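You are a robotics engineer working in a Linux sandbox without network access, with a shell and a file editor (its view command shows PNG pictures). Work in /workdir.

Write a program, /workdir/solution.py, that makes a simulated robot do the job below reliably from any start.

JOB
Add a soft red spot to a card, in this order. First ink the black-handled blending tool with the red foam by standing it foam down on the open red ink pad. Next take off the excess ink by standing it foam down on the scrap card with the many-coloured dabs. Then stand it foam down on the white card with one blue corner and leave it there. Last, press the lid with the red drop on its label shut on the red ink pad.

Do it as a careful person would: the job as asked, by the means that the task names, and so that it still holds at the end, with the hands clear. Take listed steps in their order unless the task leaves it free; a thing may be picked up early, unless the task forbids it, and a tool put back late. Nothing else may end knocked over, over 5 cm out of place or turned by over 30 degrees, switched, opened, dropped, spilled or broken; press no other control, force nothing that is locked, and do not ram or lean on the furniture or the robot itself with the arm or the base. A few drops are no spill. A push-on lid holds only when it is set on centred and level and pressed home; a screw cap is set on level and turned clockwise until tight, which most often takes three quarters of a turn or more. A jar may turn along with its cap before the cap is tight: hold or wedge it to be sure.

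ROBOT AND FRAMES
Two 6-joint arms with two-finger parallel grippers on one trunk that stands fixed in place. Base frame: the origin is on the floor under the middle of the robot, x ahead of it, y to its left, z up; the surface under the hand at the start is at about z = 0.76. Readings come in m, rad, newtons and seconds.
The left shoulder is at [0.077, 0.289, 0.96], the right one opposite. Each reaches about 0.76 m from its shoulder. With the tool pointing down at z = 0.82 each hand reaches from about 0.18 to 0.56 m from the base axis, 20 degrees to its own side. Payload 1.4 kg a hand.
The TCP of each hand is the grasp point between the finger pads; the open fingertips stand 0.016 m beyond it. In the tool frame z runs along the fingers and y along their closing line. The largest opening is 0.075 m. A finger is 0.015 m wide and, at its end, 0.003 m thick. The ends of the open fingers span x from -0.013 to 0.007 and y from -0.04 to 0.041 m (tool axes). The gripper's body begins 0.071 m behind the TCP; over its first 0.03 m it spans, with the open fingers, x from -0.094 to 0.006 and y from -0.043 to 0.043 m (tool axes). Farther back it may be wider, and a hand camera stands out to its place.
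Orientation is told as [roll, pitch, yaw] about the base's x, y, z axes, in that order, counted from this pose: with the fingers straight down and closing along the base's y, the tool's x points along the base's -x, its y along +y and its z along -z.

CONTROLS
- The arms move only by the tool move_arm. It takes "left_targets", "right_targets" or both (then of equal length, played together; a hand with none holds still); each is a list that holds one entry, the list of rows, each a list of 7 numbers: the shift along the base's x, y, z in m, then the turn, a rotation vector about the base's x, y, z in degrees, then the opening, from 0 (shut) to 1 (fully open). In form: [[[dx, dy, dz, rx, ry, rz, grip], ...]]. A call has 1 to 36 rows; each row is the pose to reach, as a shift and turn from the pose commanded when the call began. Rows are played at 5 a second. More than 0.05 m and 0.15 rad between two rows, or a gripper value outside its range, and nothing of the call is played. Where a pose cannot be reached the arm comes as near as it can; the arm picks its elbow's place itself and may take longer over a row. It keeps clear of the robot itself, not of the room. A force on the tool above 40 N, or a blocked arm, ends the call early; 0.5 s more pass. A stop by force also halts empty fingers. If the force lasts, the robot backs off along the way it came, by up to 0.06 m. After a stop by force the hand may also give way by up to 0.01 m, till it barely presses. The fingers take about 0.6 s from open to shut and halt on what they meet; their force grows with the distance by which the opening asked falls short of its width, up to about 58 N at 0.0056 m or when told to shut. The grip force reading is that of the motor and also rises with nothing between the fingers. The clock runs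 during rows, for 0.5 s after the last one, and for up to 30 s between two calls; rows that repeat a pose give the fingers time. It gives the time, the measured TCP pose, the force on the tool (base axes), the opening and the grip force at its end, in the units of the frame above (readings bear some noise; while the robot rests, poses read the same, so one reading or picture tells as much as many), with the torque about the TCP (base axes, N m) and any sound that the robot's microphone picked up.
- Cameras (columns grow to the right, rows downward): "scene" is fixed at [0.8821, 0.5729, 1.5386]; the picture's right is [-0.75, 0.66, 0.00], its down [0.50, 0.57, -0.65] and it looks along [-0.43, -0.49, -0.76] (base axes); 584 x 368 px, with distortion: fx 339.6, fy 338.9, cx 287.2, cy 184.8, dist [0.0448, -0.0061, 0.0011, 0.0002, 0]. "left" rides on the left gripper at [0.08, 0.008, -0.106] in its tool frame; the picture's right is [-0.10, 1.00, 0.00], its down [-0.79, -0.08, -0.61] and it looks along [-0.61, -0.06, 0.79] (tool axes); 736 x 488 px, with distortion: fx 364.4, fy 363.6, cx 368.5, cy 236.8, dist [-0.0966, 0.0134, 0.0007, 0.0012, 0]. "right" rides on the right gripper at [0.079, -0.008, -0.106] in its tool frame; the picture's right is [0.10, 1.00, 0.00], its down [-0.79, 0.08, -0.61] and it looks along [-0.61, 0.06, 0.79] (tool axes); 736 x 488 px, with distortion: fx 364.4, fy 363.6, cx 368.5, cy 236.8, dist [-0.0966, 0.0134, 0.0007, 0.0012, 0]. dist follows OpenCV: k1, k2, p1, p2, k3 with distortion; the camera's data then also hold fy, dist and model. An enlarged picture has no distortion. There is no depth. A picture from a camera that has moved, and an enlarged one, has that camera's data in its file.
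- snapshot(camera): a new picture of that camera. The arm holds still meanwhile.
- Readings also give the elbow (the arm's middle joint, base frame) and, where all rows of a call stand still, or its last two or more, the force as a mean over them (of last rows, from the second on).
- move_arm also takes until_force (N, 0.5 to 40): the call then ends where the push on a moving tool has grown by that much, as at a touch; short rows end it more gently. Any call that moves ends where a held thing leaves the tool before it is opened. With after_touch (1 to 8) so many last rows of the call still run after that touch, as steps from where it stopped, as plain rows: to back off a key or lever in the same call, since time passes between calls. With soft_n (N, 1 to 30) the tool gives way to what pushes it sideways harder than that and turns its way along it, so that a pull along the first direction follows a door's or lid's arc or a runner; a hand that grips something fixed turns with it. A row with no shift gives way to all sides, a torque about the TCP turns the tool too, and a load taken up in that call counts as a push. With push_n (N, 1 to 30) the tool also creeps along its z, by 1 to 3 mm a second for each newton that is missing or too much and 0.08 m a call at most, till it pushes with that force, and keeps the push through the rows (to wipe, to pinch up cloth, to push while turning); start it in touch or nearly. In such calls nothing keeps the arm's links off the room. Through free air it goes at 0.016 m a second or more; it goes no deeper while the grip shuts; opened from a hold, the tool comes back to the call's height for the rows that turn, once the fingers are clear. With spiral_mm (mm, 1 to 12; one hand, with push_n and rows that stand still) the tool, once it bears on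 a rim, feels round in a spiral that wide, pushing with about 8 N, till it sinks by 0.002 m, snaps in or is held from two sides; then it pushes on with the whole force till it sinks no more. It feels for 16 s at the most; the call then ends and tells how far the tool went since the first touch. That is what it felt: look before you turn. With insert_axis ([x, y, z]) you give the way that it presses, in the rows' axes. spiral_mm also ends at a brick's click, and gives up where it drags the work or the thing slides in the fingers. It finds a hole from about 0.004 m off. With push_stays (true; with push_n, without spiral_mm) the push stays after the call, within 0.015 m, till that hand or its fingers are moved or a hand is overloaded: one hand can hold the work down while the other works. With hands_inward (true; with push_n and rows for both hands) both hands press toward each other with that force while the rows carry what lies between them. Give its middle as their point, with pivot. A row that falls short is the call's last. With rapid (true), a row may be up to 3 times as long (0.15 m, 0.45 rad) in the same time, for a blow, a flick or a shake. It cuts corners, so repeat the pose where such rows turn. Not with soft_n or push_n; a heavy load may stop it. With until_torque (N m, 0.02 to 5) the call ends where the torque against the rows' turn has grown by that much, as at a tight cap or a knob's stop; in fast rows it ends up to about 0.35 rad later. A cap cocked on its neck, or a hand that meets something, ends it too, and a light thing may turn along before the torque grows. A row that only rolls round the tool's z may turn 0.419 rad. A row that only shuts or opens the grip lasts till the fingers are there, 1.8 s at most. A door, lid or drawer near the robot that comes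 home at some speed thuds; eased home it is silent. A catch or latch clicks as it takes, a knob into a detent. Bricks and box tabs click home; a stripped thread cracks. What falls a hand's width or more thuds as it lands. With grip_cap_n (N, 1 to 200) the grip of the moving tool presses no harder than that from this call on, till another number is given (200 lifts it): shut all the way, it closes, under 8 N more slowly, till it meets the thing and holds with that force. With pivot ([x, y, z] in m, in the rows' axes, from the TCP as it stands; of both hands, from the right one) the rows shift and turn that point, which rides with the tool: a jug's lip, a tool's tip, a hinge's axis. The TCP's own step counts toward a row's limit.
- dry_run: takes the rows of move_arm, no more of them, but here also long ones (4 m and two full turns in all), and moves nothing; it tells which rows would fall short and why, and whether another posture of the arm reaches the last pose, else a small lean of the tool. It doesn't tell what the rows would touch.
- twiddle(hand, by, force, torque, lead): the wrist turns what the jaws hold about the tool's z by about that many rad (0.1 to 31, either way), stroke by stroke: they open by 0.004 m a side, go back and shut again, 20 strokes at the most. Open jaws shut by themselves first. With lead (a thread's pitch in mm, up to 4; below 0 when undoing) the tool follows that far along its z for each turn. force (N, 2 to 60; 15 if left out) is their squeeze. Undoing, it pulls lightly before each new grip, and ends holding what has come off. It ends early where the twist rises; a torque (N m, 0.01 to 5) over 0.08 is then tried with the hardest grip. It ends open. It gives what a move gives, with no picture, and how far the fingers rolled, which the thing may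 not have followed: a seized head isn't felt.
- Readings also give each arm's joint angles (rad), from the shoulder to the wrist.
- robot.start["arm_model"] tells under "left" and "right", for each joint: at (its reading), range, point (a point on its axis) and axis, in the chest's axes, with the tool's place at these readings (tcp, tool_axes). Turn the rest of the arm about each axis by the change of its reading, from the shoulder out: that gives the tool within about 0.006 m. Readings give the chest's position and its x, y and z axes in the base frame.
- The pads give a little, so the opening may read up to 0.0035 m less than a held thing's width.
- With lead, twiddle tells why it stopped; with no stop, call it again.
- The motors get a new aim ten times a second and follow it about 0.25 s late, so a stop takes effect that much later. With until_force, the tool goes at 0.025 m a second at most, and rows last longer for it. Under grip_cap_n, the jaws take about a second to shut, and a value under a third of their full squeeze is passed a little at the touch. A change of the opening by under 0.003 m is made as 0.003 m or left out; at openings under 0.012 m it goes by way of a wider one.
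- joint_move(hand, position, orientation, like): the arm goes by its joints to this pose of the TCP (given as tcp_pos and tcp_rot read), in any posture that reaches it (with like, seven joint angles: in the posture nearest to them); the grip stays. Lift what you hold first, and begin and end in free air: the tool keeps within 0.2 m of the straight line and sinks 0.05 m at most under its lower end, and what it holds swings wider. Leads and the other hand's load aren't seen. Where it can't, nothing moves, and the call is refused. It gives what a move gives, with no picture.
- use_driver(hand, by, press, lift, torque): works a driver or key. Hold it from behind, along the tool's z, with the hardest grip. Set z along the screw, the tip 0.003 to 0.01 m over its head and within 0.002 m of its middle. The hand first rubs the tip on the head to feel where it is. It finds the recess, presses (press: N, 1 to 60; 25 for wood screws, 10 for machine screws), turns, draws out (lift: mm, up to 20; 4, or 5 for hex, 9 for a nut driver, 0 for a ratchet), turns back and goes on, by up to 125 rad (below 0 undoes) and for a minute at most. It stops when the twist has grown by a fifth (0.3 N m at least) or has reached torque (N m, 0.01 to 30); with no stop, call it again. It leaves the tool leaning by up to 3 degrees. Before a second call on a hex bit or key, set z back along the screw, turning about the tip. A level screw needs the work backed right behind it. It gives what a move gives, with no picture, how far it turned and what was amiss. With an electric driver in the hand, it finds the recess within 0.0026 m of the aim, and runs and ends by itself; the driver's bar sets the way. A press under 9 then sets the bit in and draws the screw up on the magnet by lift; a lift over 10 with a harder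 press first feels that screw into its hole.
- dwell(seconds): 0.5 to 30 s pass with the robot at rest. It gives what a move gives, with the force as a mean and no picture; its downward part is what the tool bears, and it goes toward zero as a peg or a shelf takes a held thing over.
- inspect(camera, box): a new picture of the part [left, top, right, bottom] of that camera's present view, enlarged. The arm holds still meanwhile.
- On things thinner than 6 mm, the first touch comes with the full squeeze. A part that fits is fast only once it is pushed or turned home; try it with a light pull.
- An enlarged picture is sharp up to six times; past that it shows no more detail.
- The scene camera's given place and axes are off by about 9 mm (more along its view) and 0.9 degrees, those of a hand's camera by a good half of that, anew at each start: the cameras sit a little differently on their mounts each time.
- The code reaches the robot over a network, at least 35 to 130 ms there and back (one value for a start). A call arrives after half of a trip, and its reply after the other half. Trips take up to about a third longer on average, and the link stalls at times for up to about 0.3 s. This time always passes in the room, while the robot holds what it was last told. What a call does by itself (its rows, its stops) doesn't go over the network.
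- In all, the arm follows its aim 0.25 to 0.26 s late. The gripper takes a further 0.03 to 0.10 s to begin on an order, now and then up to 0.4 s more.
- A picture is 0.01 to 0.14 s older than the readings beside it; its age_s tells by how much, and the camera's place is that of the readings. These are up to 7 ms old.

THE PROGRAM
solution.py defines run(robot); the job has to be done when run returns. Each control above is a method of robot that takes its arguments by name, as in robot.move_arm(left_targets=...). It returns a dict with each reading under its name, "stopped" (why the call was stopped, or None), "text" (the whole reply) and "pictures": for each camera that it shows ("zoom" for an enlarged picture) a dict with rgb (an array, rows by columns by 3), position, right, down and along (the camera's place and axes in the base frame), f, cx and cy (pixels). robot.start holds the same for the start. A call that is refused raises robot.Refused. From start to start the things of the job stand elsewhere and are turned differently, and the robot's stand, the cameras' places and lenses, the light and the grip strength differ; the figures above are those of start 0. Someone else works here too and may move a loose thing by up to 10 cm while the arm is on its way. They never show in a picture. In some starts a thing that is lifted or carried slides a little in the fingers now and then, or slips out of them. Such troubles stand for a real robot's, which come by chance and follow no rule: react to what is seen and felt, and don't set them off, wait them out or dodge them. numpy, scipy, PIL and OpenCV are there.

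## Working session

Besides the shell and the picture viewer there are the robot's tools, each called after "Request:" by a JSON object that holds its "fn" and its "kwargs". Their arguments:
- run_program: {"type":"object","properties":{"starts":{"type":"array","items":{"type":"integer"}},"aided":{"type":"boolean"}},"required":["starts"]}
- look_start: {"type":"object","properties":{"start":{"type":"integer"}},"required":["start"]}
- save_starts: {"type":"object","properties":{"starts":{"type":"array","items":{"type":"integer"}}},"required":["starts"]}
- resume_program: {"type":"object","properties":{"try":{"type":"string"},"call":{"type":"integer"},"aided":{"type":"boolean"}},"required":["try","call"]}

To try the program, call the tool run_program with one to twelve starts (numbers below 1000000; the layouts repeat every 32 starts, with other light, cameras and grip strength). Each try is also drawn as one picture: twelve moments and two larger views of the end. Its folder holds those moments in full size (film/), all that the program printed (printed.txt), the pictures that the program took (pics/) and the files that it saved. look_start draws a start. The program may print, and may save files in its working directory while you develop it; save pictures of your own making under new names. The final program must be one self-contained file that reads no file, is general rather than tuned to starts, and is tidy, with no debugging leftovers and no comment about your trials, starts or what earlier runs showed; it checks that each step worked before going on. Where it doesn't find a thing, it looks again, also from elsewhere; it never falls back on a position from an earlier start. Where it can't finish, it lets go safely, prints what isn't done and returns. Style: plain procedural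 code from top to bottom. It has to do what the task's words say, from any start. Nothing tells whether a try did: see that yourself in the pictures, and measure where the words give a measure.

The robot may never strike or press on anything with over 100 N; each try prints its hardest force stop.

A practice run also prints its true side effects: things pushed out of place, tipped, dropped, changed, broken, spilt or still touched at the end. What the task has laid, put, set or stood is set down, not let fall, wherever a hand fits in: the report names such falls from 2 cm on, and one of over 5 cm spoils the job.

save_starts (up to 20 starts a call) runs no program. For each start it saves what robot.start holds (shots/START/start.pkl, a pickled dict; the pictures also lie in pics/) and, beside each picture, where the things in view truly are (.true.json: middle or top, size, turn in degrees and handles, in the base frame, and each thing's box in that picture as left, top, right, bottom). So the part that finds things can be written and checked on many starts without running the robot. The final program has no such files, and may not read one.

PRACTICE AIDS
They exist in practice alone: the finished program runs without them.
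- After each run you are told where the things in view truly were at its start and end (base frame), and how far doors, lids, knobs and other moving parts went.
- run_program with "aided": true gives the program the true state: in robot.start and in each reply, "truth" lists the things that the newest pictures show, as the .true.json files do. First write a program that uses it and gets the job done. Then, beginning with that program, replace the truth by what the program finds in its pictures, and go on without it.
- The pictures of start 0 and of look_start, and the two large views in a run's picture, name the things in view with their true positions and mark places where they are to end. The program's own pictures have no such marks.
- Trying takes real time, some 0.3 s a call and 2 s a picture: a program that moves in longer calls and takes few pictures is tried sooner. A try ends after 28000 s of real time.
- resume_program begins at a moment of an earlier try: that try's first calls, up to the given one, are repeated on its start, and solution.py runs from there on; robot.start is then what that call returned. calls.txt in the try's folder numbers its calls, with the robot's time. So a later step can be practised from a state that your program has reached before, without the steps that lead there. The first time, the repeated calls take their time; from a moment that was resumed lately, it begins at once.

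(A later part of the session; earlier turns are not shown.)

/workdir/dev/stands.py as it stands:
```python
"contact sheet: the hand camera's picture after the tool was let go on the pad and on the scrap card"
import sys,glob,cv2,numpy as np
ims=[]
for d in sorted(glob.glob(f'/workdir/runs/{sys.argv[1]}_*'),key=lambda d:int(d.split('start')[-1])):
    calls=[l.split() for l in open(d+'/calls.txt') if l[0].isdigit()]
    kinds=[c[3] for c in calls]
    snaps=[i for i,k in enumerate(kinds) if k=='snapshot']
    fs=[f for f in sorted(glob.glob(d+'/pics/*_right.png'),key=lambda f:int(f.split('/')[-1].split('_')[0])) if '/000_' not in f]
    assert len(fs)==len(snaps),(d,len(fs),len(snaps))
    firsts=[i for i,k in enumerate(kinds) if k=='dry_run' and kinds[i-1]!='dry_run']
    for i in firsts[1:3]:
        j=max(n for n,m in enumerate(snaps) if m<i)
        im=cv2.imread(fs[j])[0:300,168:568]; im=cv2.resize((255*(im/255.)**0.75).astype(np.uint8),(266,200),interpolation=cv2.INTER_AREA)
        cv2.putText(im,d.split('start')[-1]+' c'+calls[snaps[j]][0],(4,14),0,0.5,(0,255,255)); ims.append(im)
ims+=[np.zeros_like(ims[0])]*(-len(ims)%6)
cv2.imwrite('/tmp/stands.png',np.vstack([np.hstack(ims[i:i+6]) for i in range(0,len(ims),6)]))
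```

View /tmp/stands.png

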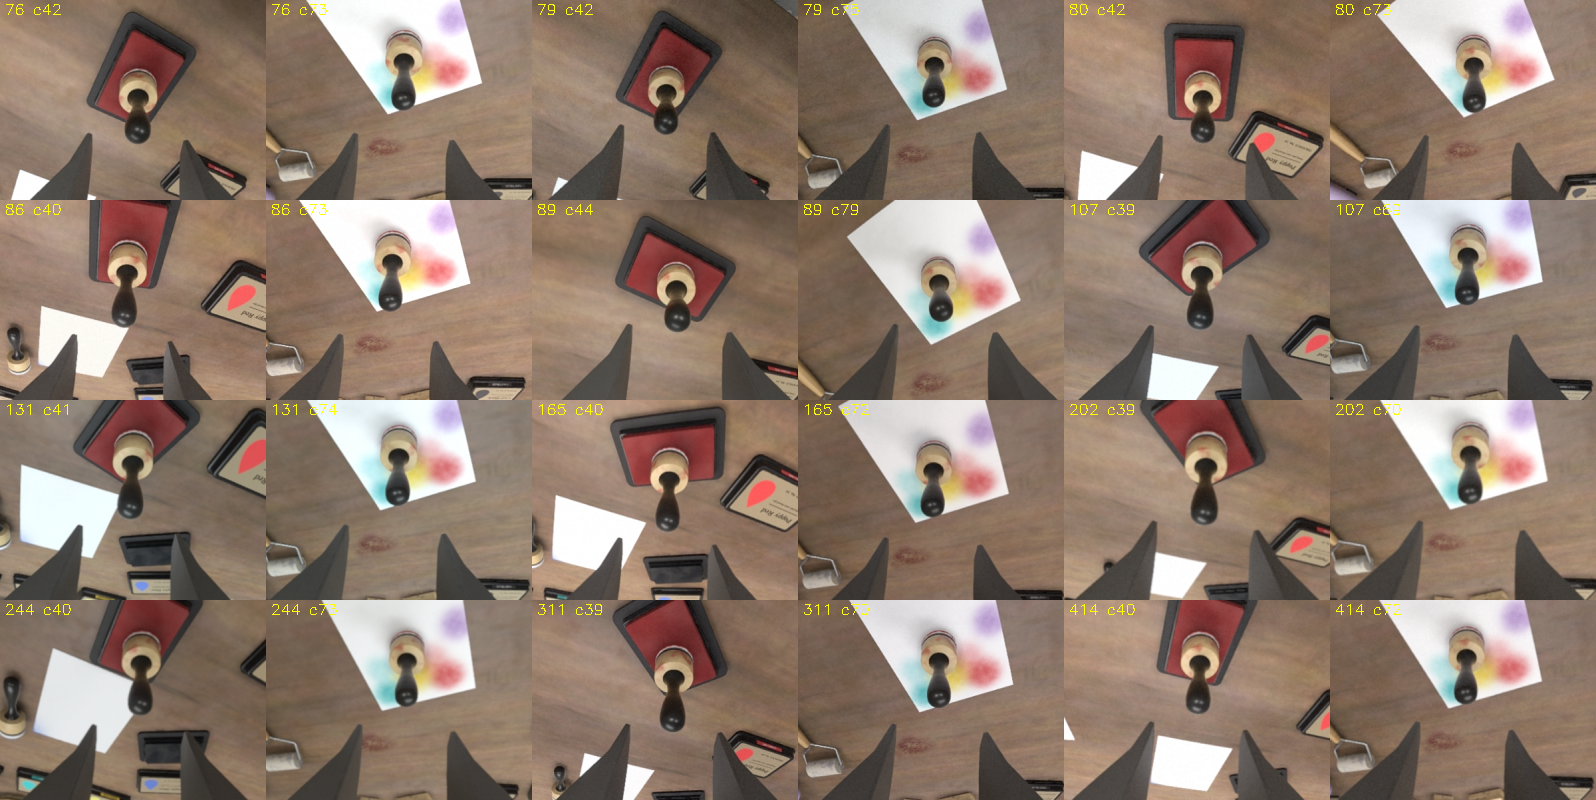

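Request:
{"fn": "run_program", "kwargs": {"starts": [513,548,583,616,653,689,723,757,792,826,860,895]}}

```text
start 513: the program ran to its end; ended at 204 s after 161 calls; force stops 0; side effects: none; picture: runs/028_start513/film.png
truly, at the start (base frame, m): blending tool for red ink middle [0.362, -0.324, 0.802], turned 88.0 degrees; red ink pad middle [0.33, -0.138, 0.768], turned 171.0 degrees; scrap card with trial dabs middle [0.45, -0.41, 0.761], its own corners [[0.373, -0.366, 0.76], [0.388, -0.473, 0.76], [0.527, -0.454, 0.76], [0.512, -0.347, 0.76]], 100% lying open; white card with a blue corner middle [0.539, -0.174, 0.761], its own corners [[0.469, -0.119, 0.76], [0.469, -0.227, 0.76], [0.609, -0.228, 0.76], [0.609, -0.12, 0.76]], 100% lying open; red ink pad lid middle [0.37, -0.01, 0.767], turned -90.0 degrees; red foam pad middle [0.362, -0.324, 0.763], turned 88.0 degrees; blending tool for blue ink middle [0.553, -0.256, 0.773], turned -84.0 degrees; blue foam pad middle [0.591, -0.251, 0.779], turned -84.0 degrees; blue ink pad middle [0.545, -0.042, 0.768], turned -59.0 degrees; cream card middle [0.52, 0.315, 0.761], its own corners [[0.452, 0.371, 0.76], [0.448, 0.263, 0.76], [0.588, 0.258, 0.76], [0.592, 0.366, 0.76]], 100% lying open; blue ink pad lid middle [0.634, 0.001, 0.767], turned -64.0 degrees; white gift tag blank middle [0.685, 0.18, 0.761], its own corners [[0.646, 0.211, 0.76], [0.64, 0.157, 0.76], [0.724, 0.149, 0.76], [0.73, 0.202, 0.76]], 100% lying open; kraft gift tag blank middle [0.682, 0.27, 0.761], its own corners [[0.637, 0.293, 0.76], [0.642, 0.239, 0.76], [0.727, 0.247, 0.76], [0.722, 0.3, 0.76]], 100% lying open
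truly, at the end (base frame, m): blending tool for red ink middle [0.541, -0.171, 0.803], turned 111.0 degrees; red ink pad middle [0.333, -0.144, 0.768], turned 173.0 degrees; scrap card with trial dabs middle [0.449, -0.41, 0.761], its own corners [[0.372, -0.366, 0.76], [0.387, -0.473, 0.76], [0.526, -0.454, 0.76], [0.51, -0.347, 0.76]], 100% lying open; white card with a blue corner middle [0.539, -0.174, 0.76], its own corners [[0.469, -0.119, 0.76], [0.469, -0.227, 0.76], [0.609, -0.228, 0.76], [0.609, -0.12, 0.76]], 100% lying open; red ink pad lid middle [0.333, -0.144, 0.772], turned 173.0 degrees; blending tool for blue ink middle [0.553, -0.256, 0.773], turned -84.0 degrees; red foam pad middle [0.541, -0.171, 0.764], turned 111.0 degrees; blue foam pad middle [0.591, -0.251, 0.779], turned -84.0 degrees; cream card middle [0.52, 0.315, 0.761], its own corners [[0.452, 0.371, 0.76], [0.448, 0.263, 0.76], [0.588, 0.258, 0.76], [0.592, 0.366, 0.76]], 100% lying open; stamping platform lid middle [0.528, 0.53, 0.773], turned to -0.5 degrees (shut 0.0, open 171.0); stamping platform middle [0.531, 0.53, 0.769], turned -90.0 degrees; blue ink pad middle [0.545, -0.042, 0.768], turned -59.0 degrees; blue ink pad lid middle [0.634, 0.001, 0.767], turned -64.0 degrees; teal ink pad lid middle [0.75, -0.19, 0.772], turned -87.0 degrees; black ink pad lid middle [0.754, -0.315, 0.772], turned -106.0 degrees; teal ink pad middle [0.75, -0.19, 0.768], turned -87.0 degrees
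truly, parts that move: stamping platform lid turns from 0 (shut) to 171 (open) degrees: -0.5 at the start, -0.5 to -0.5 on the way, -0.5 at the end; rubber roller turns from 0 (shut) to 360 (open) degrees: 1.8 at the start, 1.8 to 1.8 on the way, 1.8 at the end
Done: the tool is inked and blotted and stands on the white card; the pad is shut.

start 548: the program ran to its end; ended at 182 s after 158 calls; force stops 0; side effects: none; picture: runs/028_start548/film.png
truly, at the start (base frame, m): blending tool for red ink middle [0.492, -0.389, 0.802], turned 33.0 degrees; red ink pad middle [0.317, -0.213, 0.768], turned 64.0 degrees; scrap card with trial dabs middle [0.5, -0.46, 0.761], its own corners [[0.423, -0.416, 0.76], [0.438, -0.523, 0.76], [0.577, -0.504, 0.76], [0.562, -0.397, 0.76]], 100% lying open; white card with a blue corner middle [0.589, -0.224, 0.761], its own corners [[0.519, -0.169, 0.76], [0.519, -0.277, 0.76], [0.659, -0.278, 0.76], [0.659, -0.17, 0.76]], 100% lying open; red ink pad lid middle [0.42, -0.06, 0.767], turned -90.0 degrees; red foam pad middle [0.492, -0.389, 0.763], turned 33.0 degrees; blue ink pad middle [0.595, -0.092, 0.768], turned -59.0 degrees; cream card middle [0.57, 0.265, 0.761], its own corners [[0.502, 0.321, 0.76], [0.498, 0.213, 0.76], [0.638, 0.208, 0.76], [0.642, 0.316, 0.76]], 100% lying open; ink roller middle [0.567, -0.67, 0.767], turned -90.0 degrees
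truly, at the end (base frame, m): blending tool for red ink middle [0.593, -0.223, 0.803], turned 56.0 degrees; red ink pad middle [0.325, -0.214, 0.768], turned 66.0 degrees; scrap card with trial dabs middle [0.499, -0.459, 0.761], its own corners [[0.422, -0.415, 0.76], [0.437, -0.522, 0.76], [0.575, -0.503, 0.76], [0.56, -0.396, 0.76]], 100% lying open; white card with a blue corner middle [0.591, -0.223, 0.76], its own corners [[0.522, -0.168, 0.76], [0.52, -0.276, 0.76], [0.66, -0.278, 0.76], [0.661, -0.17, 0.76]], 100% lying open; red ink pad lid middle [0.325, -0.214, 0.772], turned -115.0 degrees; red foam pad middle [0.593, -0.223, 0.764], turned 56.0 degrees; blending tool for blue ink middle [0.603, -0.306, 0.773], turned -84.0 degrees; blue foam pad middle [0.641, -0.301, 0.779], turned -84.0 degrees; blue ink pad middle [0.595, -0.092, 0.768], turned -59.0 degrees; stamping platform lid middle [0.578, 0.48, 0.773], turned to -0.5 degrees (shut 0.0, open 171.0); stamping platform middle [0.581, 0.48, 0.769], turned -90.0 degrees; cream card middle [0.57, 0.265, 0.761], its own corners [[0.502, 0.321, 0.76], [0.498, 0.213, 0.76], [0.638, 0.208, 0.76], [0.642, 0.316, 0.76]], 100% lying open; blue ink pad lid middle [0.684, -0.049, 0.767], turned -64.0 degrees
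truly, parts that move: stamping platform lid turns from 0 (shut) to 171 (open) degrees: -0.5 at the start, -0.5 to -0.5 on the way, -0.5 at the end; rubber roller turns from 0 (shut) to 360 (open) degrees: 1.8 at the start, 1.8 to 1.8 on the way, 1.8 at the end; heat tool switch turns from -12 (shut) to 12 (open) degrees: -12 at the start, -12 to -12 on the way, -12 at the end
Done: the tool is inked and blotted and stands on the white card; the pad is shut.

start 583: the program ran to its end; ended at 184 s after 158 calls; force stops 0; side effects: none; picture: runs/028_start583/film.png
truly, at the start (base frame, m): blending tool for red ink middle [0.502, -0.434, 0.802], turned 150.0 degrees; red ink pad middle [0.322, -0.272, 0.768], turned 34.0 degrees; scrap card with trial dabs middle [0.45, -0.51, 0.761], its own corners [[0.373, -0.466, 0.76], [0.388, -0.573, 0.76], [0.527, -0.554, 0.76], [0.512, -0.447, 0.76]], 100% lying open; white card with a blue corner middle [0.539, -0.273, 0.761], its own corners [[0.47, -0.219, 0.76], [0.469, -0.327, 0.76], [0.609, -0.328, 0.76], [0.609, -0.22, 0.76]], 100% lying open; red ink pad lid middle [0.37, -0.11, 0.767], turned -90.0 degrees; cream card middle [0.52, 0.215, 0.761], its own corners [[0.452, 0.271, 0.76], [0.448, 0.163, 0.76], [0.588, 0.159, 0.76], [0.592, 0.267, 0.76]], 100% lying open; blue ink pad middle [0.545, -0.142, 0.768], turned -59.0 degrees; red foam pad middle [0.502, -0.434, 0.763], turned 150.0 degrees; blue ink pad lid middle [0.634, -0.099, 0.767], turned -64.0 degrees
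truly, at the end (base frame, m): blending tool for red ink middle [0.541, -0.272, 0.803], turned 169.0 degrees; red ink pad middle [0.332, -0.273, 0.768], turned 35.0 degrees; scrap card with trial dabs middle [0.45, -0.51, 0.761], its own corners [[0.373, -0.467, 0.76], [0.388, -0.573, 0.76], [0.527, -0.554, 0.76], [0.511, -0.447, 0.76]], 100% lying open; white card with a blue corner middle [0.538, -0.274, 0.76], its own corners [[0.469, -0.218, 0.76], [0.467, -0.326, 0.76], [0.606, -0.329, 0.76], [0.609, -0.221, 0.76]], 100% lying open; red ink pad lid middle [0.332, -0.273, 0.772], turned -146.0 degrees; red foam pad middle [0.541, -0.272, 0.764], turned 169.0 degrees; blending tool for blue ink middle [0.553, -0.356, 0.773], turned -84.0 degrees; blue ink pad middle [0.545, -0.142, 0.768], turned -59.0 degrees; blue foam pad middle [0.592, -0.351, 0.779], turned -84.0 degrees; stamping platform lid middle [0.528, 0.43, 0.773], turned to -0.5 degrees (shut 0.0, open 171.0); stamping platform middle [0.531, 0.43, 0.769], turned -90.0 degrees; blue ink pad lid middle [0.634, -0.099, 0.767], turned -64.0 degrees; cream card middle [0.52, 0.215, 0.761], its own corners [[0.452, 0.271, 0.76], [0.448, 0.163, 0.76], [0.588, 0.159, 0.76], [0.592, 0.267, 0.76]], 100% lying open; teal ink pad lid middle [0.75, -0.29, 0.772], turned -87.0 degrees; teal ink pad middle [0.75, -0.29, 0.768], turned -87.0 degrees; yellow ink pad lid middle [0.754, -0.168, 0.772], turned -97.0 degrees
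truly, parts that move: stamping platform lid turns from 0 (shut) to 171 (open) degrees: -0.5 at the start, -0.5 to -0.5 on the way, -0.5 at the end; rubber roller turns from 0 (shut) to 360 (open) degrees: 1.8 at the start, 1.8 to 1.8 on the way, 1.8 at the end; heat tool switch turns from -12 (shut) to 12 (open) degrees: -12 at the start, -12 to -12 on the way, -12 at the end
Done: the tool is inked and blotted and stands on the white card; the pad is shut.

start 616: the program ran to its end; ended at 199 s after 165 calls; force stops 0; side effects: none; picture: runs/028_start616/film.png
truly, at the start (base frame, m): blending tool for red ink middle [0.425, -0.315, 0.802], turned -83.0 degrees; red ink pad middle [0.378, -0.217, 0.768], turned 61.0 degrees; scrap card with trial dabs middle [0.5, -0.46, 0.761], its own corners [[0.423, -0.416, 0.76], [0.438, -0.523, 0.76], [0.577, -0.504, 0.76], [0.562, -0.397, 0.76]], 100% lying open; white card with a blue corner middle [0.589, -0.223, 0.761], its own corners [[0.52, -0.169, 0.76], [0.519, -0.277, 0.76], [0.659, -0.278, 0.76], [0.659, -0.17, 0.76]], 100% lying open; red ink pad lid middle [0.42, -0.06, 0.767], turned -90.0 degrees; blue ink pad middle [0.595, -0.092, 0.768], turned -59.0 degrees; cream card middle [0.57, 0.265, 0.761], its own corners [[0.502, 0.321, 0.76], [0.498, 0.213, 0.76], [0.638, 0.209, 0.76], [0.642, 0.317, 0.76]], 100% lying open; red foam pad middle [0.425, -0.315, 0.763], turned -83.0 degrees; blue ink pad lid middle [0.684, -0.049, 0.767], turned -64.0 degrees; white gift tag blank middle [0.735, 0.13, 0.761], its own corners [[0.696, 0.161, 0.76], [0.69, 0.108, 0.76], [0.774, 0.099, 0.76], [0.78, 0.152, 0.76]], 100% lying open
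truly, at the end (base frame, m): blending tool for red ink middle [0.592, -0.223, 0.803], turned -74.0 degrees; red ink pad middle [0.385, -0.217, 0.768], turned 61.0 degrees; scrap card with trial dabs middle [0.497, -0.459, 0.761], its own corners [[0.422, -0.413, 0.76], [0.434, -0.521, 0.76], [0.573, -0.505, 0.76], [0.56, -0.397, 0.76]], 100% lying open; white card with a blue corner middle [0.588, -0.224, 0.76], its own corners [[0.52, -0.168, 0.76], [0.517, -0.276, 0.76], [0.657, -0.279, 0.76], [0.659, -0.171, 0.76]], 100% lying open; red ink pad lid middle [0.385, -0.217, 0.772], turned -119.0 degrees; red foam pad middle [0.592, -0.223, 0.764], turned -74.0 degrees; blending tool for blue ink middle [0.603, -0.306, 0.773], turned -84.0 degrees; blue foam pad middle [0.642, -0.301, 0.779], turned -84.0 degrees; blue ink pad middle [0.595, -0.092, 0.768], turned -59.0 degrees; stamping platform lid middle [0.578, 0.48, 0.773], turned to -0.5 degrees (shut 0.0, open 171.0); stamping platform middle [0.581, 0.48, 0.769], turned -90.0 degrees; cream card middle [0.57, 0.265, 0.761], its own corners [[0.502, 0.321, 0.76], [0.498, 0.213, 0.76], [0.638, 0.209, 0.76], [0.642, 0.317, 0.76]], 100% lying open; blue ink pad lid middle [0.684, -0.049, 0.767], turned -64.0 degrees
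truly, parts that move: stamping platform lid turns from 0 (shut) to 171 (open) degrees: -0.5 at the start, -0.5 to -0.5 on the way, -0.5 at the end; rubber roller turns from 0 (shut) to 360 (open) degrees: 1.8 at the start, 1.8 to 1.8 on the way, 1.8 at the end; heat tool switch turns from -12 (shut) to 12 (open) degrees: -12 at the start, -12 to -12 on the way, -12 at the end
Done: the tool is inked and blotted and stands on the white card; the pad is shut.

start 653: the program ran to its end; ended at 195 s after 158 calls; force stops 0; side effects: none; picture: runs/028_start653/film.png
truly, at the start (base frame, m): blending tool for red ink middle [0.494, -0.306, 0.802], turned 47.0 degrees; red ink pad middle [0.329, -0.224, 0.768], turned 143.0 degrees; scrap card with trial dabs middle [0.5, -0.46, 0.761], its own corners [[0.423, -0.416, 0.76], [0.438, -0.523, 0.76], [0.577, -0.504, 0.76], [0.562, -0.397, 0.76]], 100% lying open; white card with a blue corner middle [0.589, -0.224, 0.761], its own corners [[0.519, -0.169, 0.76], [0.519, -0.277, 0.76], [0.659, -0.278, 0.76], [0.659, -0.17, 0.76]], 100% lying open; red ink pad lid middle [0.42, -0.06, 0.767], turned -90.0 degrees; ink roller middle [0.567, -0.67, 0.767], turned -90.0 degrees; blue ink pad middle [0.595, -0.092, 0.768], turned -59.0 degrees; red foam pad middle [0.494, -0.306, 0.763], turned 47.0 degrees; cream card middle [0.57, 0.265, 0.761], its own corners [[0.502, 0.321, 0.76], [0.498, 0.213, 0.76], [0.638, 0.208, 0.76], [0.642, 0.316, 0.76]], 100% lying open; rubber roller middle [0.634, -0.67, 0.776], turned to 1.8 degrees (shut 0.0, open 360.0)
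truly, at the end (base frame, m): blending tool for red ink middle [0.593, -0.221, 0.803], turned 57.0 degrees; red ink pad middle [0.342, -0.224, 0.768], turned 142.0 degrees; scrap card with trial dabs middle [0.498, -0.459, 0.761], its own corners [[0.421, -0.416, 0.76], [0.437, -0.523, 0.76], [0.575, -0.502, 0.76], [0.559, -0.396, 0.76]], 100% lying open; white card with a blue corner middle [0.589, -0.224, 0.76], its own corners [[0.519, -0.169, 0.76], [0.519, -0.277, 0.76], [0.659, -0.278, 0.76], [0.659, -0.17, 0.76]], 100% lying open; red ink pad lid middle [0.342, -0.224, 0.772], turned 143.0 degrees; red foam pad middle [0.593, -0.222, 0.764], turned 57.0 degrees; blending tool for blue ink middle [0.603, -0.306, 0.773], turned -84.0 degrees; blue foam pad middle [0.641, -0.301, 0.779], turned -84.0 degrees; blue ink pad middle [0.595, -0.092, 0.768], turned -59.0 degrees; stamping platform lid middle [0.578, 0.48, 0.773], turned to -0.5 degrees (shut 0.0, open 171.0); stamping platform middle [0.581, 0.48, 0.769], turned -90.0 degrees; cream card middle [0.57, 0.265, 0.761], its own corners [[0.502, 0.321, 0.76], [0.498, 0.213, 0.76], [0.638, 0.208, 0.76], [0.642, 0.316, 0.76]], 100% lying open; blue ink pad lid middle [0.684, -0.049, 0.767], turned -64.0 degrees
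truly, parts that move: rubber roller turns from 0 (shut) to 360 (open) degrees: 1.8 at the start, 1.8 to 1.8 on the way, 1.8 at the end; stamping platform lid turns from 0 (shut) to 171 (open) degrees: -0.5 at the start, -0.5 to -0.5 on the way, -0.5 at the end; heat tool switch turns from -12 (shut) to 12 (open) degrees: -12 at the start, -12 to -12 on the way, -12 at the end
Done: the tool is inked and blotted and stands on the white card; the pad is shut.

start 689: the program ran to its end; ended at 192 s after 160 calls; force stops 0; side effects: none; picture: runs/028_start689/film.png
truly, at the start (base frame, m): blending tool for red ink middle [0.38, -0.331, 0.802], turned -163.0 degrees; red ink pad middle [0.36, -0.234, 0.768], turned -131.0 degrees; scrap card with trial dabs middle [0.5, -0.46, 0.761], its own corners [[0.423, -0.416, 0.76], [0.438, -0.523, 0.76], [0.577, -0.504, 0.76], [0.562, -0.397, 0.76]], 100% lying open; white card with a blue corner middle [0.589, -0.224, 0.761], its own corners [[0.519, -0.169, 0.76], [0.519, -0.277, 0.76], [0.659, -0.278, 0.76], [0.659, -0.17, 0.76]], 100% lying open; red foam pad middle [0.38, -0.331, 0.763], turned -163.0 degrees; red ink pad lid middle [0.42, -0.06, 0.767], turned -90.0 degrees; blending tool for blue ink middle [0.603, -0.306, 0.773], turned -84.0 degrees; blue foam pad middle [0.641, -0.301, 0.779], turned -84.0 degrees; blue ink pad middle [0.595, -0.092, 0.768], turned -59.0 degrees; cream card middle [0.57, 0.265, 0.761], its own corners [[0.502, 0.321, 0.76], [0.498, 0.213, 0.76], [0.638, 0.208, 0.76], [0.642, 0.316, 0.76]], 100% lying open; ink roller middle [0.567, -0.67, 0.767], turned -90.0 degrees
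truly, at the end (base frame, m): blending tool for red ink middle [0.59, -0.221, 0.803], turned -148.0 degrees; red ink pad middle [0.372, -0.234, 0.768], turned -129.0 degrees; scrap card with trial dabs middle [0.502, -0.461, 0.761], its own corners [[0.425, -0.418, 0.76], [0.441, -0.525, 0.76], [0.579, -0.505, 0.76], [0.563, -0.398, 0.76]], 100% lying open; white card with a blue corner middle [0.589, -0.223, 0.76], its own corners [[0.519, -0.17, 0.76], [0.52, -0.278, 0.76], [0.66, -0.276, 0.76], [0.658, -0.168, 0.76]], 100% lying open; red ink pad lid middle [0.372, -0.234, 0.772], turned -130.0 degrees; red foam pad middle [0.59, -0.222, 0.764], turned -148.0 degrees; blending tool for blue ink middle [0.603, -0.306, 0.773], turned -84.0 degrees; blue foam pad middle [0.641, -0.301, 0.779], turned -84.0 degrees; blue ink pad middle [0.595, -0.092, 0.768], turned -59.0 degrees; stamping platform lid middle [0.578, 0.48, 0.773], turned to -0.5 degrees (shut 0.0, open 171.0); stamping platform middle [0.581, 0.48, 0.769], turned -90.0 degrees; cream card middle [0.57, 0.265, 0.761], its own corners [[0.502, 0.321, 0.76], [0.498, 0.213, 0.76], [0.638, 0.208, 0.76], [0.642, 0.316, 0.76]], 100% lying open; blue ink pad lid middle [0.684, -0.049, 0.767], turned -64.0 degrees
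truly, parts that move: stamping platform lid turns from 0 (shut) to 171 (open) degrees: -0.5 at the start, -0.5 to -0.5 on the way, -0.5 at the end; rubber roller turns from 0 (shut) to 360 (open) degrees: 1.8 at the start, 1.8 to 1.8 on the way, 1.8 at the end; heat tool switch turns from -12 (shut) to 12 (open) degrees: -12 at the start, -12 to -12 on the way, -12 at the end
Done: the tool is inked and blotted and stands on the white card; the pad is shut.

start 723: the program ran to its end; ended at 192 s after 163 calls; force stops 0; side effects: none; picture: runs/028_start723/film.png
truly, at the start (base frame, m): blending tool for red ink middle [0.377, -0.309, 0.802], turned 127.0 degrees; red ink pad middle [0.347, -0.206, 0.768], turned -30.0 degrees; scrap card with trial dabs middle [0.45, -0.46, 0.761], its own corners [[0.373, -0.416, 0.76], [0.388, -0.523, 0.76], [0.527, -0.504, 0.76], [0.512, -0.397, 0.76]], 100% lying open; white card with a blue corner middle [0.539, -0.224, 0.761], its own corners [[0.469, -0.169, 0.76], [0.469, -0.277, 0.76], [0.609, -0.278, 0.76], [0.609, -0.17, 0.76]], 100% lying open; red ink pad lid middle [0.37, -0.06, 0.767], turned -90.0 degrees; red foam pad middle [0.377, -0.309, 0.763], turned 127.0 degrees; blue ink pad middle [0.545, -0.092, 0.768], turned -59.0 degrees; cream card middle [0.52, 0.265, 0.761], its own corners [[0.452, 0.321, 0.76], [0.448, 0.213, 0.76], [0.588, 0.208, 0.76], [0.592, 0.316, 0.76]], 100% lying open; blending tool for blue ink middle [0.553, -0.306, 0.773], turned -84.0 degrees; blue ink pad lid middle [0.634, -0.049, 0.767], turned -64.0 degrees; blue foam pad middle [0.591, -0.301, 0.779], turned -84.0 degrees; white gift tag blank middle [0.685, 0.13, 0.761], its own corners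 [[0.646, 0.161, 0.76], [0.64, 0.107, 0.76], [0.724, 0.099, 0.76], [0.73, 0.152, 0.76]], 100% lying open; kraft gift tag blank middle [0.682, 0.22, 0.761], its own corners [[0.637, 0.243, 0.76], [0.642, 0.189, 0.76], [0.727, 0.197, 0.76], [0.722, 0.25, 0.76]], 100% lying open
truly, at the end (base frame, m): blending tool for red ink middle [0.543, -0.222, 0.803], turned 137.0 degrees; red ink pad middle [0.357, -0.204, 0.768], turned -31.0 degrees; scrap card with trial dabs middle [0.449, -0.46, 0.761], its own corners [[0.373, -0.416, 0.76], [0.387, -0.523, 0.76], [0.526, -0.504, 0.76], [0.511, -0.397, 0.76]], 100% lying open; white card with a blue corner middle [0.539, -0.224, 0.76], its own corners [[0.469, -0.169, 0.76], [0.469, -0.277, 0.76], [0.609, -0.278, 0.76], [0.609, -0.17, 0.76]], 100% lying open; red ink pad lid middle [0.357, -0.204, 0.772], turned 150.0 degrees; red foam pad middle [0.543, -0.223, 0.764], turned 137.0 degrees; blending tool for blue ink middle [0.553, -0.306, 0.773], turned -84.0 degrees; blue foam pad middle [0.591, -0.301, 0.779], turned -84.0 degrees; blue ink pad middle [0.545, -0.092, 0.768], turned -59.0 degrees; stamping platform lid middle [0.528, 0.48, 0.773], turned to -0.5 degrees (shut 0.0, open 171.0); stamping platform middle [0.531, 0.48, 0.769], turned -90.0 degrees; cream card middle [0.52, 0.265, 0.761], its own corners [[0.452, 0.321, 0.76], [0.448, 0.213, 0.76], [0.588, 0.208, 0.76], [0.592, 0.316, 0.76]], 100% lying open; blue ink pad lid middle [0.634, -0.049, 0.767], turned -64.0 degrees; teal ink pad lid middle [0.75, -0.24, 0.772], turned -87.0 degrees; teal ink pad middle [0.75, -0.24, 0.768], turned -87.0 degrees; black ink pad lid middle [0.754, -0.365, 0.772], turned -106.0 degrees
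truly, parts that move: stamping platform lid turns from 0 (shut) to 171 (open) degrees: -0.5 at the start, -0.5 to -0.5 on the way, -0.5 at the end; rubber roller turns from 0 (shut) to 360 (open) degrees: 1.8 at the start, 1.8 to 1.8 on the way, 1.8 at the end
Done: the tool is inked and blotted and stands on the white card; the pad is shut.

start 757: the program ran to its end; ended at 230 s after 192 calls; force stops 0; side effects: none; picture: runs/028_start757/film.png
truly, at the start (base frame, m): blending tool for red ink middle [0.482, -0.257, 0.802], turned 161.0 degrees; red ink pad middle [0.464, -0.18, 0.768], turned -174.0 degrees; scrap card with trial dabs middle [0.5, -0.41, 0.761], its own corners [[0.423, -0.366, 0.76], [0.438, -0.473, 0.76], [0.577, -0.454, 0.76], [0.562, -0.347, 0.76]], 100% lying open; white card with a blue corner middle [0.589, -0.174, 0.761], its own corners [[0.519, -0.119, 0.76], [0.519, -0.227, 0.76], [0.659, -0.228, 0.76], [0.659, -0.12, 0.76]], 100% lying open; red ink pad lid middle [0.42, -0.01, 0.767], turned -90.0 degrees; blue ink pad middle [0.595, -0.042, 0.768], turned -59.0 degrees; cream card middle [0.57, 0.315, 0.761], its own corners [[0.502, 0.371, 0.76], [0.498, 0.263, 0.76], [0.638, 0.258, 0.76], [0.642, 0.366, 0.76]], 100% lying open; blue ink pad lid middle [0.684, 0.001, 0.767], turned -64.0 degrees; red foam pad middle [0.482, -0.257, 0.763], turned 161.0 degrees; ink roller middle [0.567, -0.62, 0.767], turned -90.0 degrees
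truly, at the end (base frame, m): blending tool for red ink middle [0.596, -0.168, 0.803], turned 173.0 degrees; red ink pad middle [0.475, -0.185, 0.768], turned -174.0 degrees; scrap card with trial dabs middle [0.5, -0.41, 0.761], its own corners [[0.424, -0.366, 0.76], [0.439, -0.473, 0.76], [0.577, -0.454, 0.76], [0.562, -0.347, 0.76]], 100% lying open; white card with a blue corner middle [0.594, -0.173, 0.76], its own corners [[0.52, -0.126, 0.76], [0.53, -0.233, 0.76], [0.669, -0.22, 0.76], [0.659, -0.112, 0.76]], 100% lying open; red ink pad lid middle [0.475, -0.185, 0.772], turned -174.0 degrees; blending tool for blue ink middle [0.603, -0.256, 0.773], turned -84.0 degrees; red foam pad middle [0.596, -0.169, 0.764], turned 173.0 degrees; blue foam pad middle [0.641, -0.251, 0.779], turned -84.0 degrees; cream card middle [0.57, 0.315, 0.761], its own corners [[0.502, 0.371, 0.76], [0.498, 0.263, 0.76], [0.638, 0.258, 0.76], [0.642, 0.366, 0.76]], 100% lying open; stamping platform lid middle [0.578, 0.53, 0.773], turned to -0.5 degrees (shut 0.0, open 171.0); blue ink pad middle [0.595, -0.042, 0.768], turned -59.0 degrees; stamping platform middle [0.581, 0.53, 0.769], turned -90.0 degrees
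truly, parts that move: stamping platform lid turns from 0 (shut) to 171 (open) degrees: -0.5 at the start, -0.5 to -0.5 on the way, -0.5 at the end; rubber roller turns from 0 (shut) to 360 (open) degrees: 1.8 at the start, 1.8 to 1.8 on the way, 1.8 at the end; heat tool switch turns from -12 (shut) to 12 (open) degrees: -12 at the start, -12 to -12 on the way, -12 at the end
Trying again: the red lid slipped out of the fingers.
Done: the tool is inked and blotted and stands on the white card; the pad is shut.

start 792: the program ran to its end; ended at 235 s after 200 calls; force stops 0; side effects: none; picture: runs/028_start792/film.png
truly, at the start (base frame, m): blending tool for red ink middle [0.398, -0.351, 0.802], turned 152.0 degrees; red ink pad middle [0.327, -0.232, 0.768], turned -66.0 degrees; scrap card with trial dabs middle [0.5, -0.51, 0.761], its own corners [[0.423, -0.466, 0.76], [0.438, -0.573, 0.76], [0.577, -0.554, 0.76], [0.562, -0.447, 0.76]], 100% lying open; white card with a blue corner middle [0.589, -0.274, 0.761], its own corners [[0.519, -0.219, 0.76], [0.519, -0.327, 0.76], [0.659, -0.328, 0.76], [0.659, -0.22, 0.76]], 100% lying open; red ink pad lid middle [0.42, -0.11, 0.767], turned -90.0 degrees; red foam pad middle [0.398, -0.351, 0.763], turned 152.0 degrees; blue ink pad middle [0.595, -0.142, 0.768], turned -59.0 degrees; cream card middle [0.57, 0.215, 0.761], its own corners [[0.502, 0.271, 0.76], [0.498, 0.163, 0.76], [0.638, 0.158, 0.76], [0.642, 0.266, 0.76]], 100% lying open; blending tool for blue ink middle [0.603, -0.356, 0.773], turned -84.0 degrees; blue foam pad middle [0.641, -0.351, 0.779], turned -84.0 degrees
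truly, at the end (base frame, m): blending tool for red ink middle [0.595, -0.272, 0.803], turned 164.0 degrees; red ink pad middle [0.339, -0.232, 0.768], turned -66.0 degrees; scrap card with trial dabs middle [0.5, -0.51, 0.761], its own corners [[0.424, -0.466, 0.76], [0.439, -0.573, 0.76], [0.577, -0.553, 0.76], [0.562, -0.446, 0.76]], 100% lying open; white card with a blue corner middle [0.589, -0.274, 0.76], its own corners [[0.52, -0.219, 0.76], [0.519, -0.327, 0.76], [0.659, -0.328, 0.76], [0.659, -0.22, 0.76]], 100% lying open; red ink pad lid middle [0.339, -0.232, 0.772], turned 115.0 degrees; red foam pad middle [0.595, -0.272, 0.764], turned 164.0 degrees; blending tool for blue ink middle [0.603, -0.356, 0.773], turned -84.0 degrees; blue ink pad middle [0.595, -0.142, 0.768], turned -59.0 degrees; blue foam pad middle [0.641, -0.351, 0.779], turned -84.0 degrees; stamping platform lid middle [0.578, 0.43, 0.773], turned to -0.5 degrees (shut 0.0, open 171.0); stamping platform middle [0.581, 0.43, 0.769], turned -90.0 degrees; blue ink pad lid middle [0.684, -0.099, 0.767], turned -64.0 degrees; cream card middle [0.57, 0.215, 0.761], its own corners [[0.502, 0.271, 0.76], [0.498, 0.163, 0.76], [0.638, 0.158, 0.76], [0.642, 0.266, 0.76]], 100% lying open
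truly, parts that move: stamping platform lid turns from 0 (shut) to 171 (open) degrees: -0.5 at the start, -0.5 to -0.5 on the way, -0.5 at the end; rubber roller turns from 0 (shut) to 360 (open) degrees: 1.8 at the start, 1.8 to 1.8 on the way, 1.8 at the end; heat tool switch turns from -12 (shut) to 12 (open) degrees: -12 at the start, -12 to -12 on the way, -12 at the end
Trying again: the red lid slipped out of the fingers.
Trying again: the red lid slipped out of the fingers.
Done: the tool is inked and blotted and stands on the white card; the pad is shut.

start 826: the program ran to its end; ended at 183 s after 161 calls; force stops 0; side effects: none; picture: runs/028_start826/film.png
truly, at the start (base frame, m): blending tool for red ink middle [0.348, -0.387, 0.802], turned 128.0 degrees; red ink pad middle [0.397, -0.186, 0.768], turned 71.0 degrees; scrap card with trial dabs middle [0.5, -0.46, 0.761], its own corners [[0.423, -0.416, 0.76], [0.438, -0.523, 0.76], [0.577, -0.504, 0.76], [0.562, -0.397, 0.76]], 100% lying open; white card with a blue corner middle [0.589, -0.224, 0.761], its own corners [[0.519, -0.169, 0.76], [0.519, -0.277, 0.76], [0.659, -0.278, 0.76], [0.659, -0.17, 0.76]], 100% lying open; red ink pad lid middle [0.42, -0.06, 0.767], turned -90.0 degrees; red foam pad middle [0.348, -0.387, 0.763], turned 128.0 degrees; ink roller middle [0.567, -0.67, 0.767], turned -90.0 degrees; blue ink pad middle [0.595, -0.092, 0.768], turned -59.0 degrees; rubber roller middle [0.634, -0.67, 0.776], turned to 1.8 degrees (shut 0.0, open 360.0); cream card middle [0.57, 0.265, 0.761], its own corners [[0.502, 0.321, 0.76], [0.498, 0.213, 0.76], [0.638, 0.208, 0.76], [0.642, 0.316, 0.76]], 100% lying open; craft heat tool middle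 [0.596, -0.785, 0.785], turned -90.0 degrees
truly, at the end (base frame, m): blending tool for red ink middle [0.594, -0.222, 0.803], turned 152.0 degrees; red ink pad middle [0.407, -0.18, 0.768], turned 72.0 degrees; scrap card with trial dabs middle [0.5, -0.46, 0.761], its own corners [[0.423, -0.416, 0.76], [0.438, -0.523, 0.76], [0.577, -0.504, 0.76], [0.562, -0.397, 0.76]], 100% lying open; white card with a blue corner middle [0.589, -0.224, 0.76], its own corners [[0.52, -0.169, 0.76], [0.519, -0.277, 0.76], [0.659, -0.278, 0.76], [0.659, -0.17, 0.76]], 100% lying open; red ink pad lid middle [0.407, -0.18, 0.772], turned -109.0 degrees; red foam pad middle [0.594, -0.222, 0.764], turned 152.0 degrees; blending tool for blue ink middle [0.603, -0.306, 0.773], turned -84.0 degrees; blue foam pad middle [0.641, -0.301, 0.779], turned -84.0 degrees; blue ink pad middle [0.595, -0.092, 0.768], turned -59.0 degrees; stamping platform lid middle [0.578, 0.48, 0.773], turned to -0.5 degrees (shut 0.0, open 171.0); stamping platform middle [0.581, 0.48, 0.769], turned -90.0 degrees; cream card middle [0.57, 0.265, 0.761], its own corners [[0.502, 0.321, 0.76], [0.498, 0.213, 0.76], [0.638, 0.208, 0.76], [0.642, 0.316, 0.76]], 100% lying open; blue ink pad lid middle [0.684, -0.049, 0.767], turned -64.0 degrees
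truly, parts that move: rubber roller turns from 0 (shut) to 360 (open) degrees: 1.8 at the start, 1.8 to 1.8 on the way, 1.8 at the end; stamping platform lid turns from 0 (shut) to 171 (open) degrees: -0.5 at the start, -0.5 to -0.5 on the way, -0.5 at the end; heat tool switch turns from -12 (shut) to 12 (open) degrees: -12 at the start, -12 to -12 on the way, -12 at the end
Done: the tool is inked and blotted and stands on the white card; the pad is shut.

start 860: the program ran to its end; ended at 194 s after 162 calls; force stops 0; side effects: none; picture: runs/028_start860/film.png
truly, at the start (base frame, m): blending tool for red ink middle [0.53, -0.367, 0.802], turned -120.0 degrees; red ink pad middle [0.352, -0.201, 0.768], turned 18.0 degrees; scrap card with trial dabs middle [0.5, -0.46, 0.761], its own corners [[0.423, -0.416, 0.76], [0.438, -0.523, 0.76], [0.577, -0.504, 0.76], [0.562, -0.397, 0.76]], 100% lying open; white card with a blue corner middle [0.589, -0.224, 0.761], its own corners [[0.519, -0.169, 0.76], [0.519, -0.277, 0.76], [0.659, -0.278, 0.76], [0.659, -0.17, 0.76]], 100% lying open; red ink pad lid middle [0.42, -0.06, 0.767], turned -90.0 degrees; ink roller middle [0.567, -0.67, 0.767], turned -90.0 degrees; red foam pad middle [0.53, -0.367, 0.763], turned -120.0 degrees; rubber roller middle [0.634, -0.67, 0.776], turned to 1.8 degrees (shut 0.0, open 360.0); blue ink pad middle [0.595, -0.092, 0.768], turned -59.0 degrees; cream card middle [0.57, 0.265, 0.761], its own corners [[0.502, 0.321, 0.76], [0.498, 0.213, 0.76], [0.638, 0.208, 0.76], [0.642, 0.316, 0.76]], 100% lying open
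truly, at the end (base frame, m): blending tool for red ink middle [0.592, -0.222, 0.803], turned -104.0 degrees; red ink pad middle [0.362, -0.203, 0.768], turned 20.0 degrees; scrap card with trial dabs middle [0.498, -0.459, 0.761], its own corners [[0.422, -0.414, 0.76], [0.435, -0.521, 0.76], [0.574, -0.504, 0.76], [0.561, -0.397, 0.76]], 100% lying open; white card with a blue corner middle [0.589, -0.223, 0.76], its own corners [[0.519, -0.17, 0.76], [0.519, -0.278, 0.76], [0.659, -0.277, 0.76], [0.659, -0.169, 0.76]], 100% lying open; red ink pad lid middle [0.362, -0.203, 0.772], turned -161.0 degrees; red foam pad middle [0.592, -0.222, 0.764], turned -104.0 degrees; blending tool for blue ink middle [0.603, -0.306, 0.773], turned -84.0 degrees; blue foam pad middle [0.641, -0.301, 0.779], turned -84.0 degrees; blue ink pad middle [0.595, -0.092, 0.768], turned -59.0 degrees; stamping platform lid middle [0.578, 0.48, 0.773], turned to -0.5 degrees (shut 0.0, open 171.0); stamping platform middle [0.581, 0.48, 0.769], turned -90.0 degrees; cream card middle [0.57, 0.265, 0.761], its own corners [[0.502, 0.321, 0.76], [0.498, 0.213, 0.76], [0.638, 0.208, 0.76], [0.642, 0.316, 0.76]], 100% lying open; blue ink pad lid middle [0.684, -0.049, 0.767], turned -64.0 degrees
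truly, parts that move: rubber roller turns from 0 (shut) to 360 (open) degrees: 1.8 at the start, 1.8 to 1.8 on the way, 1.8 at the end; stamping platform lid turns from 0 (shut) to 171 (open) degrees: -0.5 at the start, -0.5 to -0.5 on the way, -0.5 at the end; heat tool switch turns from -12 (shut) to 12 (open) degrees: -12 at the start, -12 to -12 on the way, -12 at the end
Done: the tool is inked and blotted and stands on the white card; the pad is shut.

start 895: the program ran to its end; ended at 200 s after 162 calls; force stops 0; side effects: none; picture: runs/028_start895/film.png
truly, at the start (base frame, m): blending tool for red ink middle [0.389, -0.406, 0.802], turned -144.0 degrees; red ink pad middle [0.375, -0.217, 0.768], turned -92.0 degrees; scrap card with trial dabs middle [0.5, -0.46, 0.761], its own corners [[0.423, -0.416, 0.76], [0.438, -0.523, 0.76], [0.577, -0.504, 0.76], [0.562, -0.397, 0.76]], 100% lying open; white card with a blue corner middle [0.589, -0.224, 0.761], its own corners [[0.519, -0.169, 0.76], [0.519, -0.277, 0.76], [0.659, -0.278, 0.76], [0.659, -0.17, 0.76]], 100% lying open; red ink pad lid middle [0.42, -0.06, 0.767], turned -90.0 degrees; red foam pad middle [0.389, -0.406, 0.763], turned -144.0 degrees; blending tool for blue ink middle [0.603, -0.306, 0.773], turned -84.0 degrees; blue foam pad middle [0.641, -0.301, 0.779], turned -84.0 degrees; blue ink pad middle [0.595, -0.092, 0.768], turned -59.0 degrees; cream card middle [0.57, 0.265, 0.761], its own corners [[0.502, 0.321, 0.76], [0.498, 0.213, 0.76], [0.638, 0.208, 0.76], [0.642, 0.316, 0.76]], 100% lying open
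truly, at the end (base frame, m): blending tool for red ink middle [0.592, -0.223, 0.803], turned -119.0 degrees; red ink pad middle [0.389, -0.22, 0.768], turned -93.0 degrees; scrap card with trial dabs middle [0.5, -0.46, 0.761], its own corners [[0.424, -0.417, 0.76], [0.439, -0.524, 0.76], [0.577, -0.504, 0.76], [0.562, -0.397, 0.76]], 100% lying open; white card with a blue corner middle [0.589, -0.223, 0.76], its own corners [[0.52, -0.169, 0.76], [0.519, -0.277, 0.76], [0.659, -0.278, 0.76], [0.659, -0.17, 0.76]], 100% lying open; red ink pad lid middle [0.389, -0.22, 0.772], turned -92.0 degrees; red foam pad middle [0.592, -0.223, 0.764], turned -119.0 degrees; blending tool for blue ink middle [0.603, -0.306, 0.773], turned -84.0 degrees; blue foam pad middle [0.641, -0.301, 0.779], turned -84.0 degrees; blue ink pad middle [0.595, -0.092, 0.768], turned -59.0 degrees; stamping platform lid middle [0.578, 0.48, 0.773], turned to -0.5 degrees (shut 0.0, open 171.0); stamping platform middle [0.581, 0.48, 0.769], turned -90.0 degrees; cream card middle [0.57, 0.265, 0.761], its own corners [[0.502, 0.321, 0.76], [0.498, 0.213, 0.76], [0.638, 0.208, 0.76], [0.642, 0.316, 0.76]], 100% lying open; blue ink pad lid middle [0.684, -0.049, 0.767], turned -64.0 degrees
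truly, parts that move: stamping platform lid turns from 0 (shut) to 171 (open) degrees: -0.5 at the start, -0.5 to -0.5 on the way, -0.5 at the end; rubber roller turns from 0 (shut) to 360 (open) degrees: 1.8 at the start, 1.8 to 1.8 on the way, 1.8 at the end; heat tool switch turns from -12 (shut) to 12 (open) degrees: -12 at the start, -12 to -12 on the way, -12 at the end
Done: the tool is inked and blotted and stands on the white card; the pad is shut.
```

```bash
cd /workdir; export OMP_NUM_THREADS=1; python3 dev/stands.py 028; cmp solution.py runs/028_start895/solution.py && cmp solution.py runs/027_start76/solution.py && echo "solution.py is the tried file"; grep -c slipped runs/02[78]_*/printed.txt | grep -v ":0"; grep -L "^Done" runs/02[78]_*/printed.txt; grep -n "#" solution.py | grep -v -- "-----" | cut -c1-150
```

```text
solution.py is the tried file
runs/027_start414/printed.txt:2
runs/027_start80/printed.txt:2
runs/028_start757/printed.txt:1
runs/028_start792/printed.txt:2
22:FELT_Z = 0.0155                     # the ink felt over the table
23:SEAT_Z = 0.0047                     # the pad's flange, on which the shut lid sits
24:TIP_Z = 0.019                       # where the fingertips touch, beyond the TCP
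25:CLEAR_Z = TABLE_Z + 0.135           # the TCP when the empty hand crosses the table
26:CARRY_Z = TABLE_Z + 0.038           # the underside of a carried thing
30:GRIP_HEIGHT = {TOOL: 0.007, LID: 0.0025, FALLEN: 0.003}         # the fingertips over a thing's underside
35:LOOKOUTS = [((0.27, -0.27, 0.99), 0, 0), ((0.33, -0.42, 0.98), -20, 10),     # tip, yaw, lean
131:# The tool as it lies when it has fallen over: its bulb on the origin, its handle pointing along x.
134:# The convex parts of each thing: the picture layer that falls off at a part's outline, the
135:# part's points, and the span along one axis in which that outline is a clear edge.
150:# The colours by which each thing is known, and where they lie on it. The faint ones may be lost
151:# in glare or shade, so they only decide between things that are otherwise alike.
385:    still = cv2.GaussianBlur(np.minimum(reds.max(0), table), (0, 0), 0.7)      # dark only on the hand
```

View /tmp/stands.png

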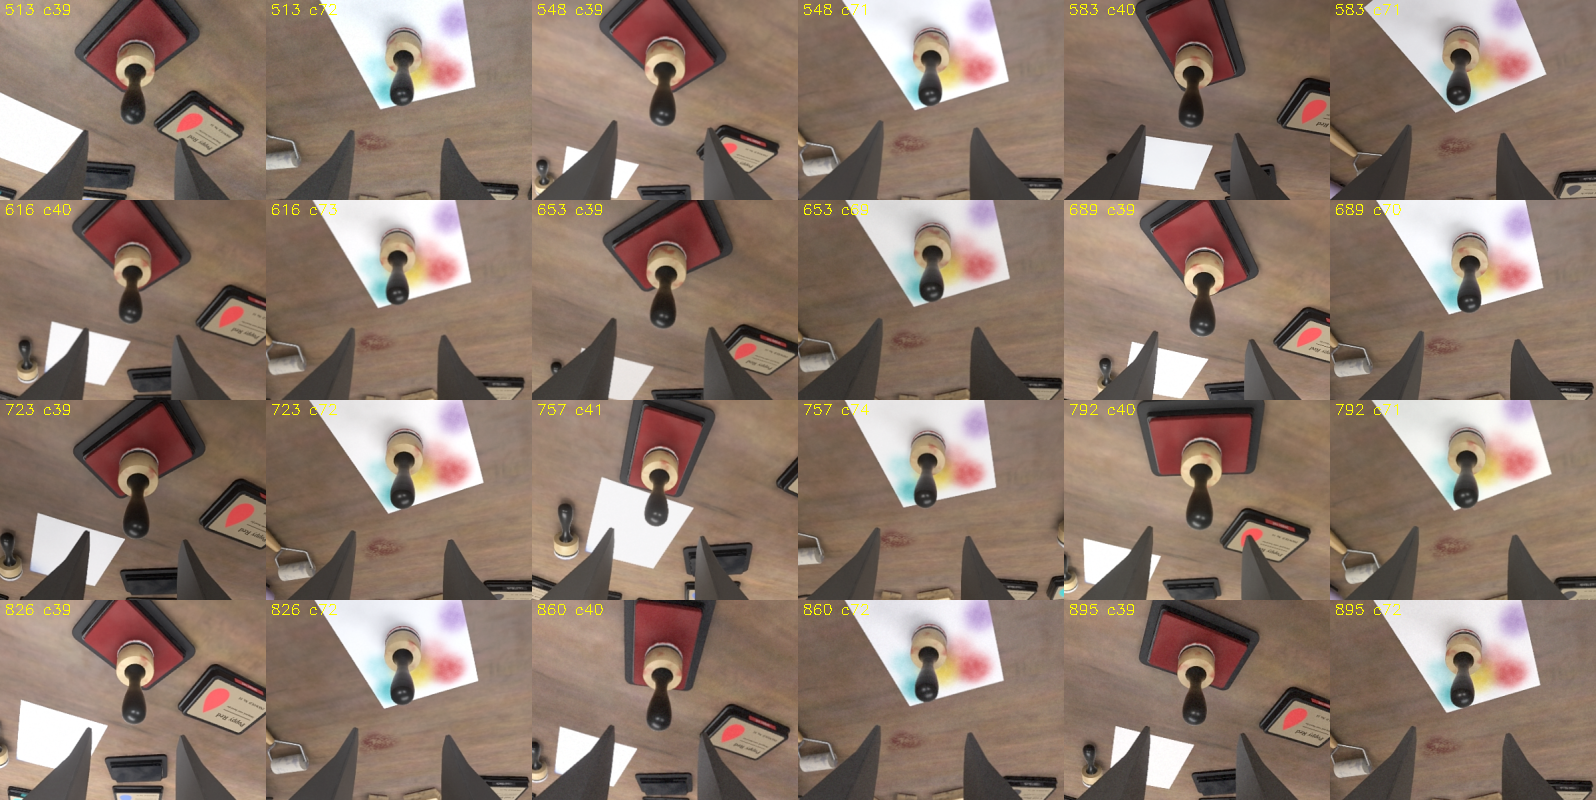

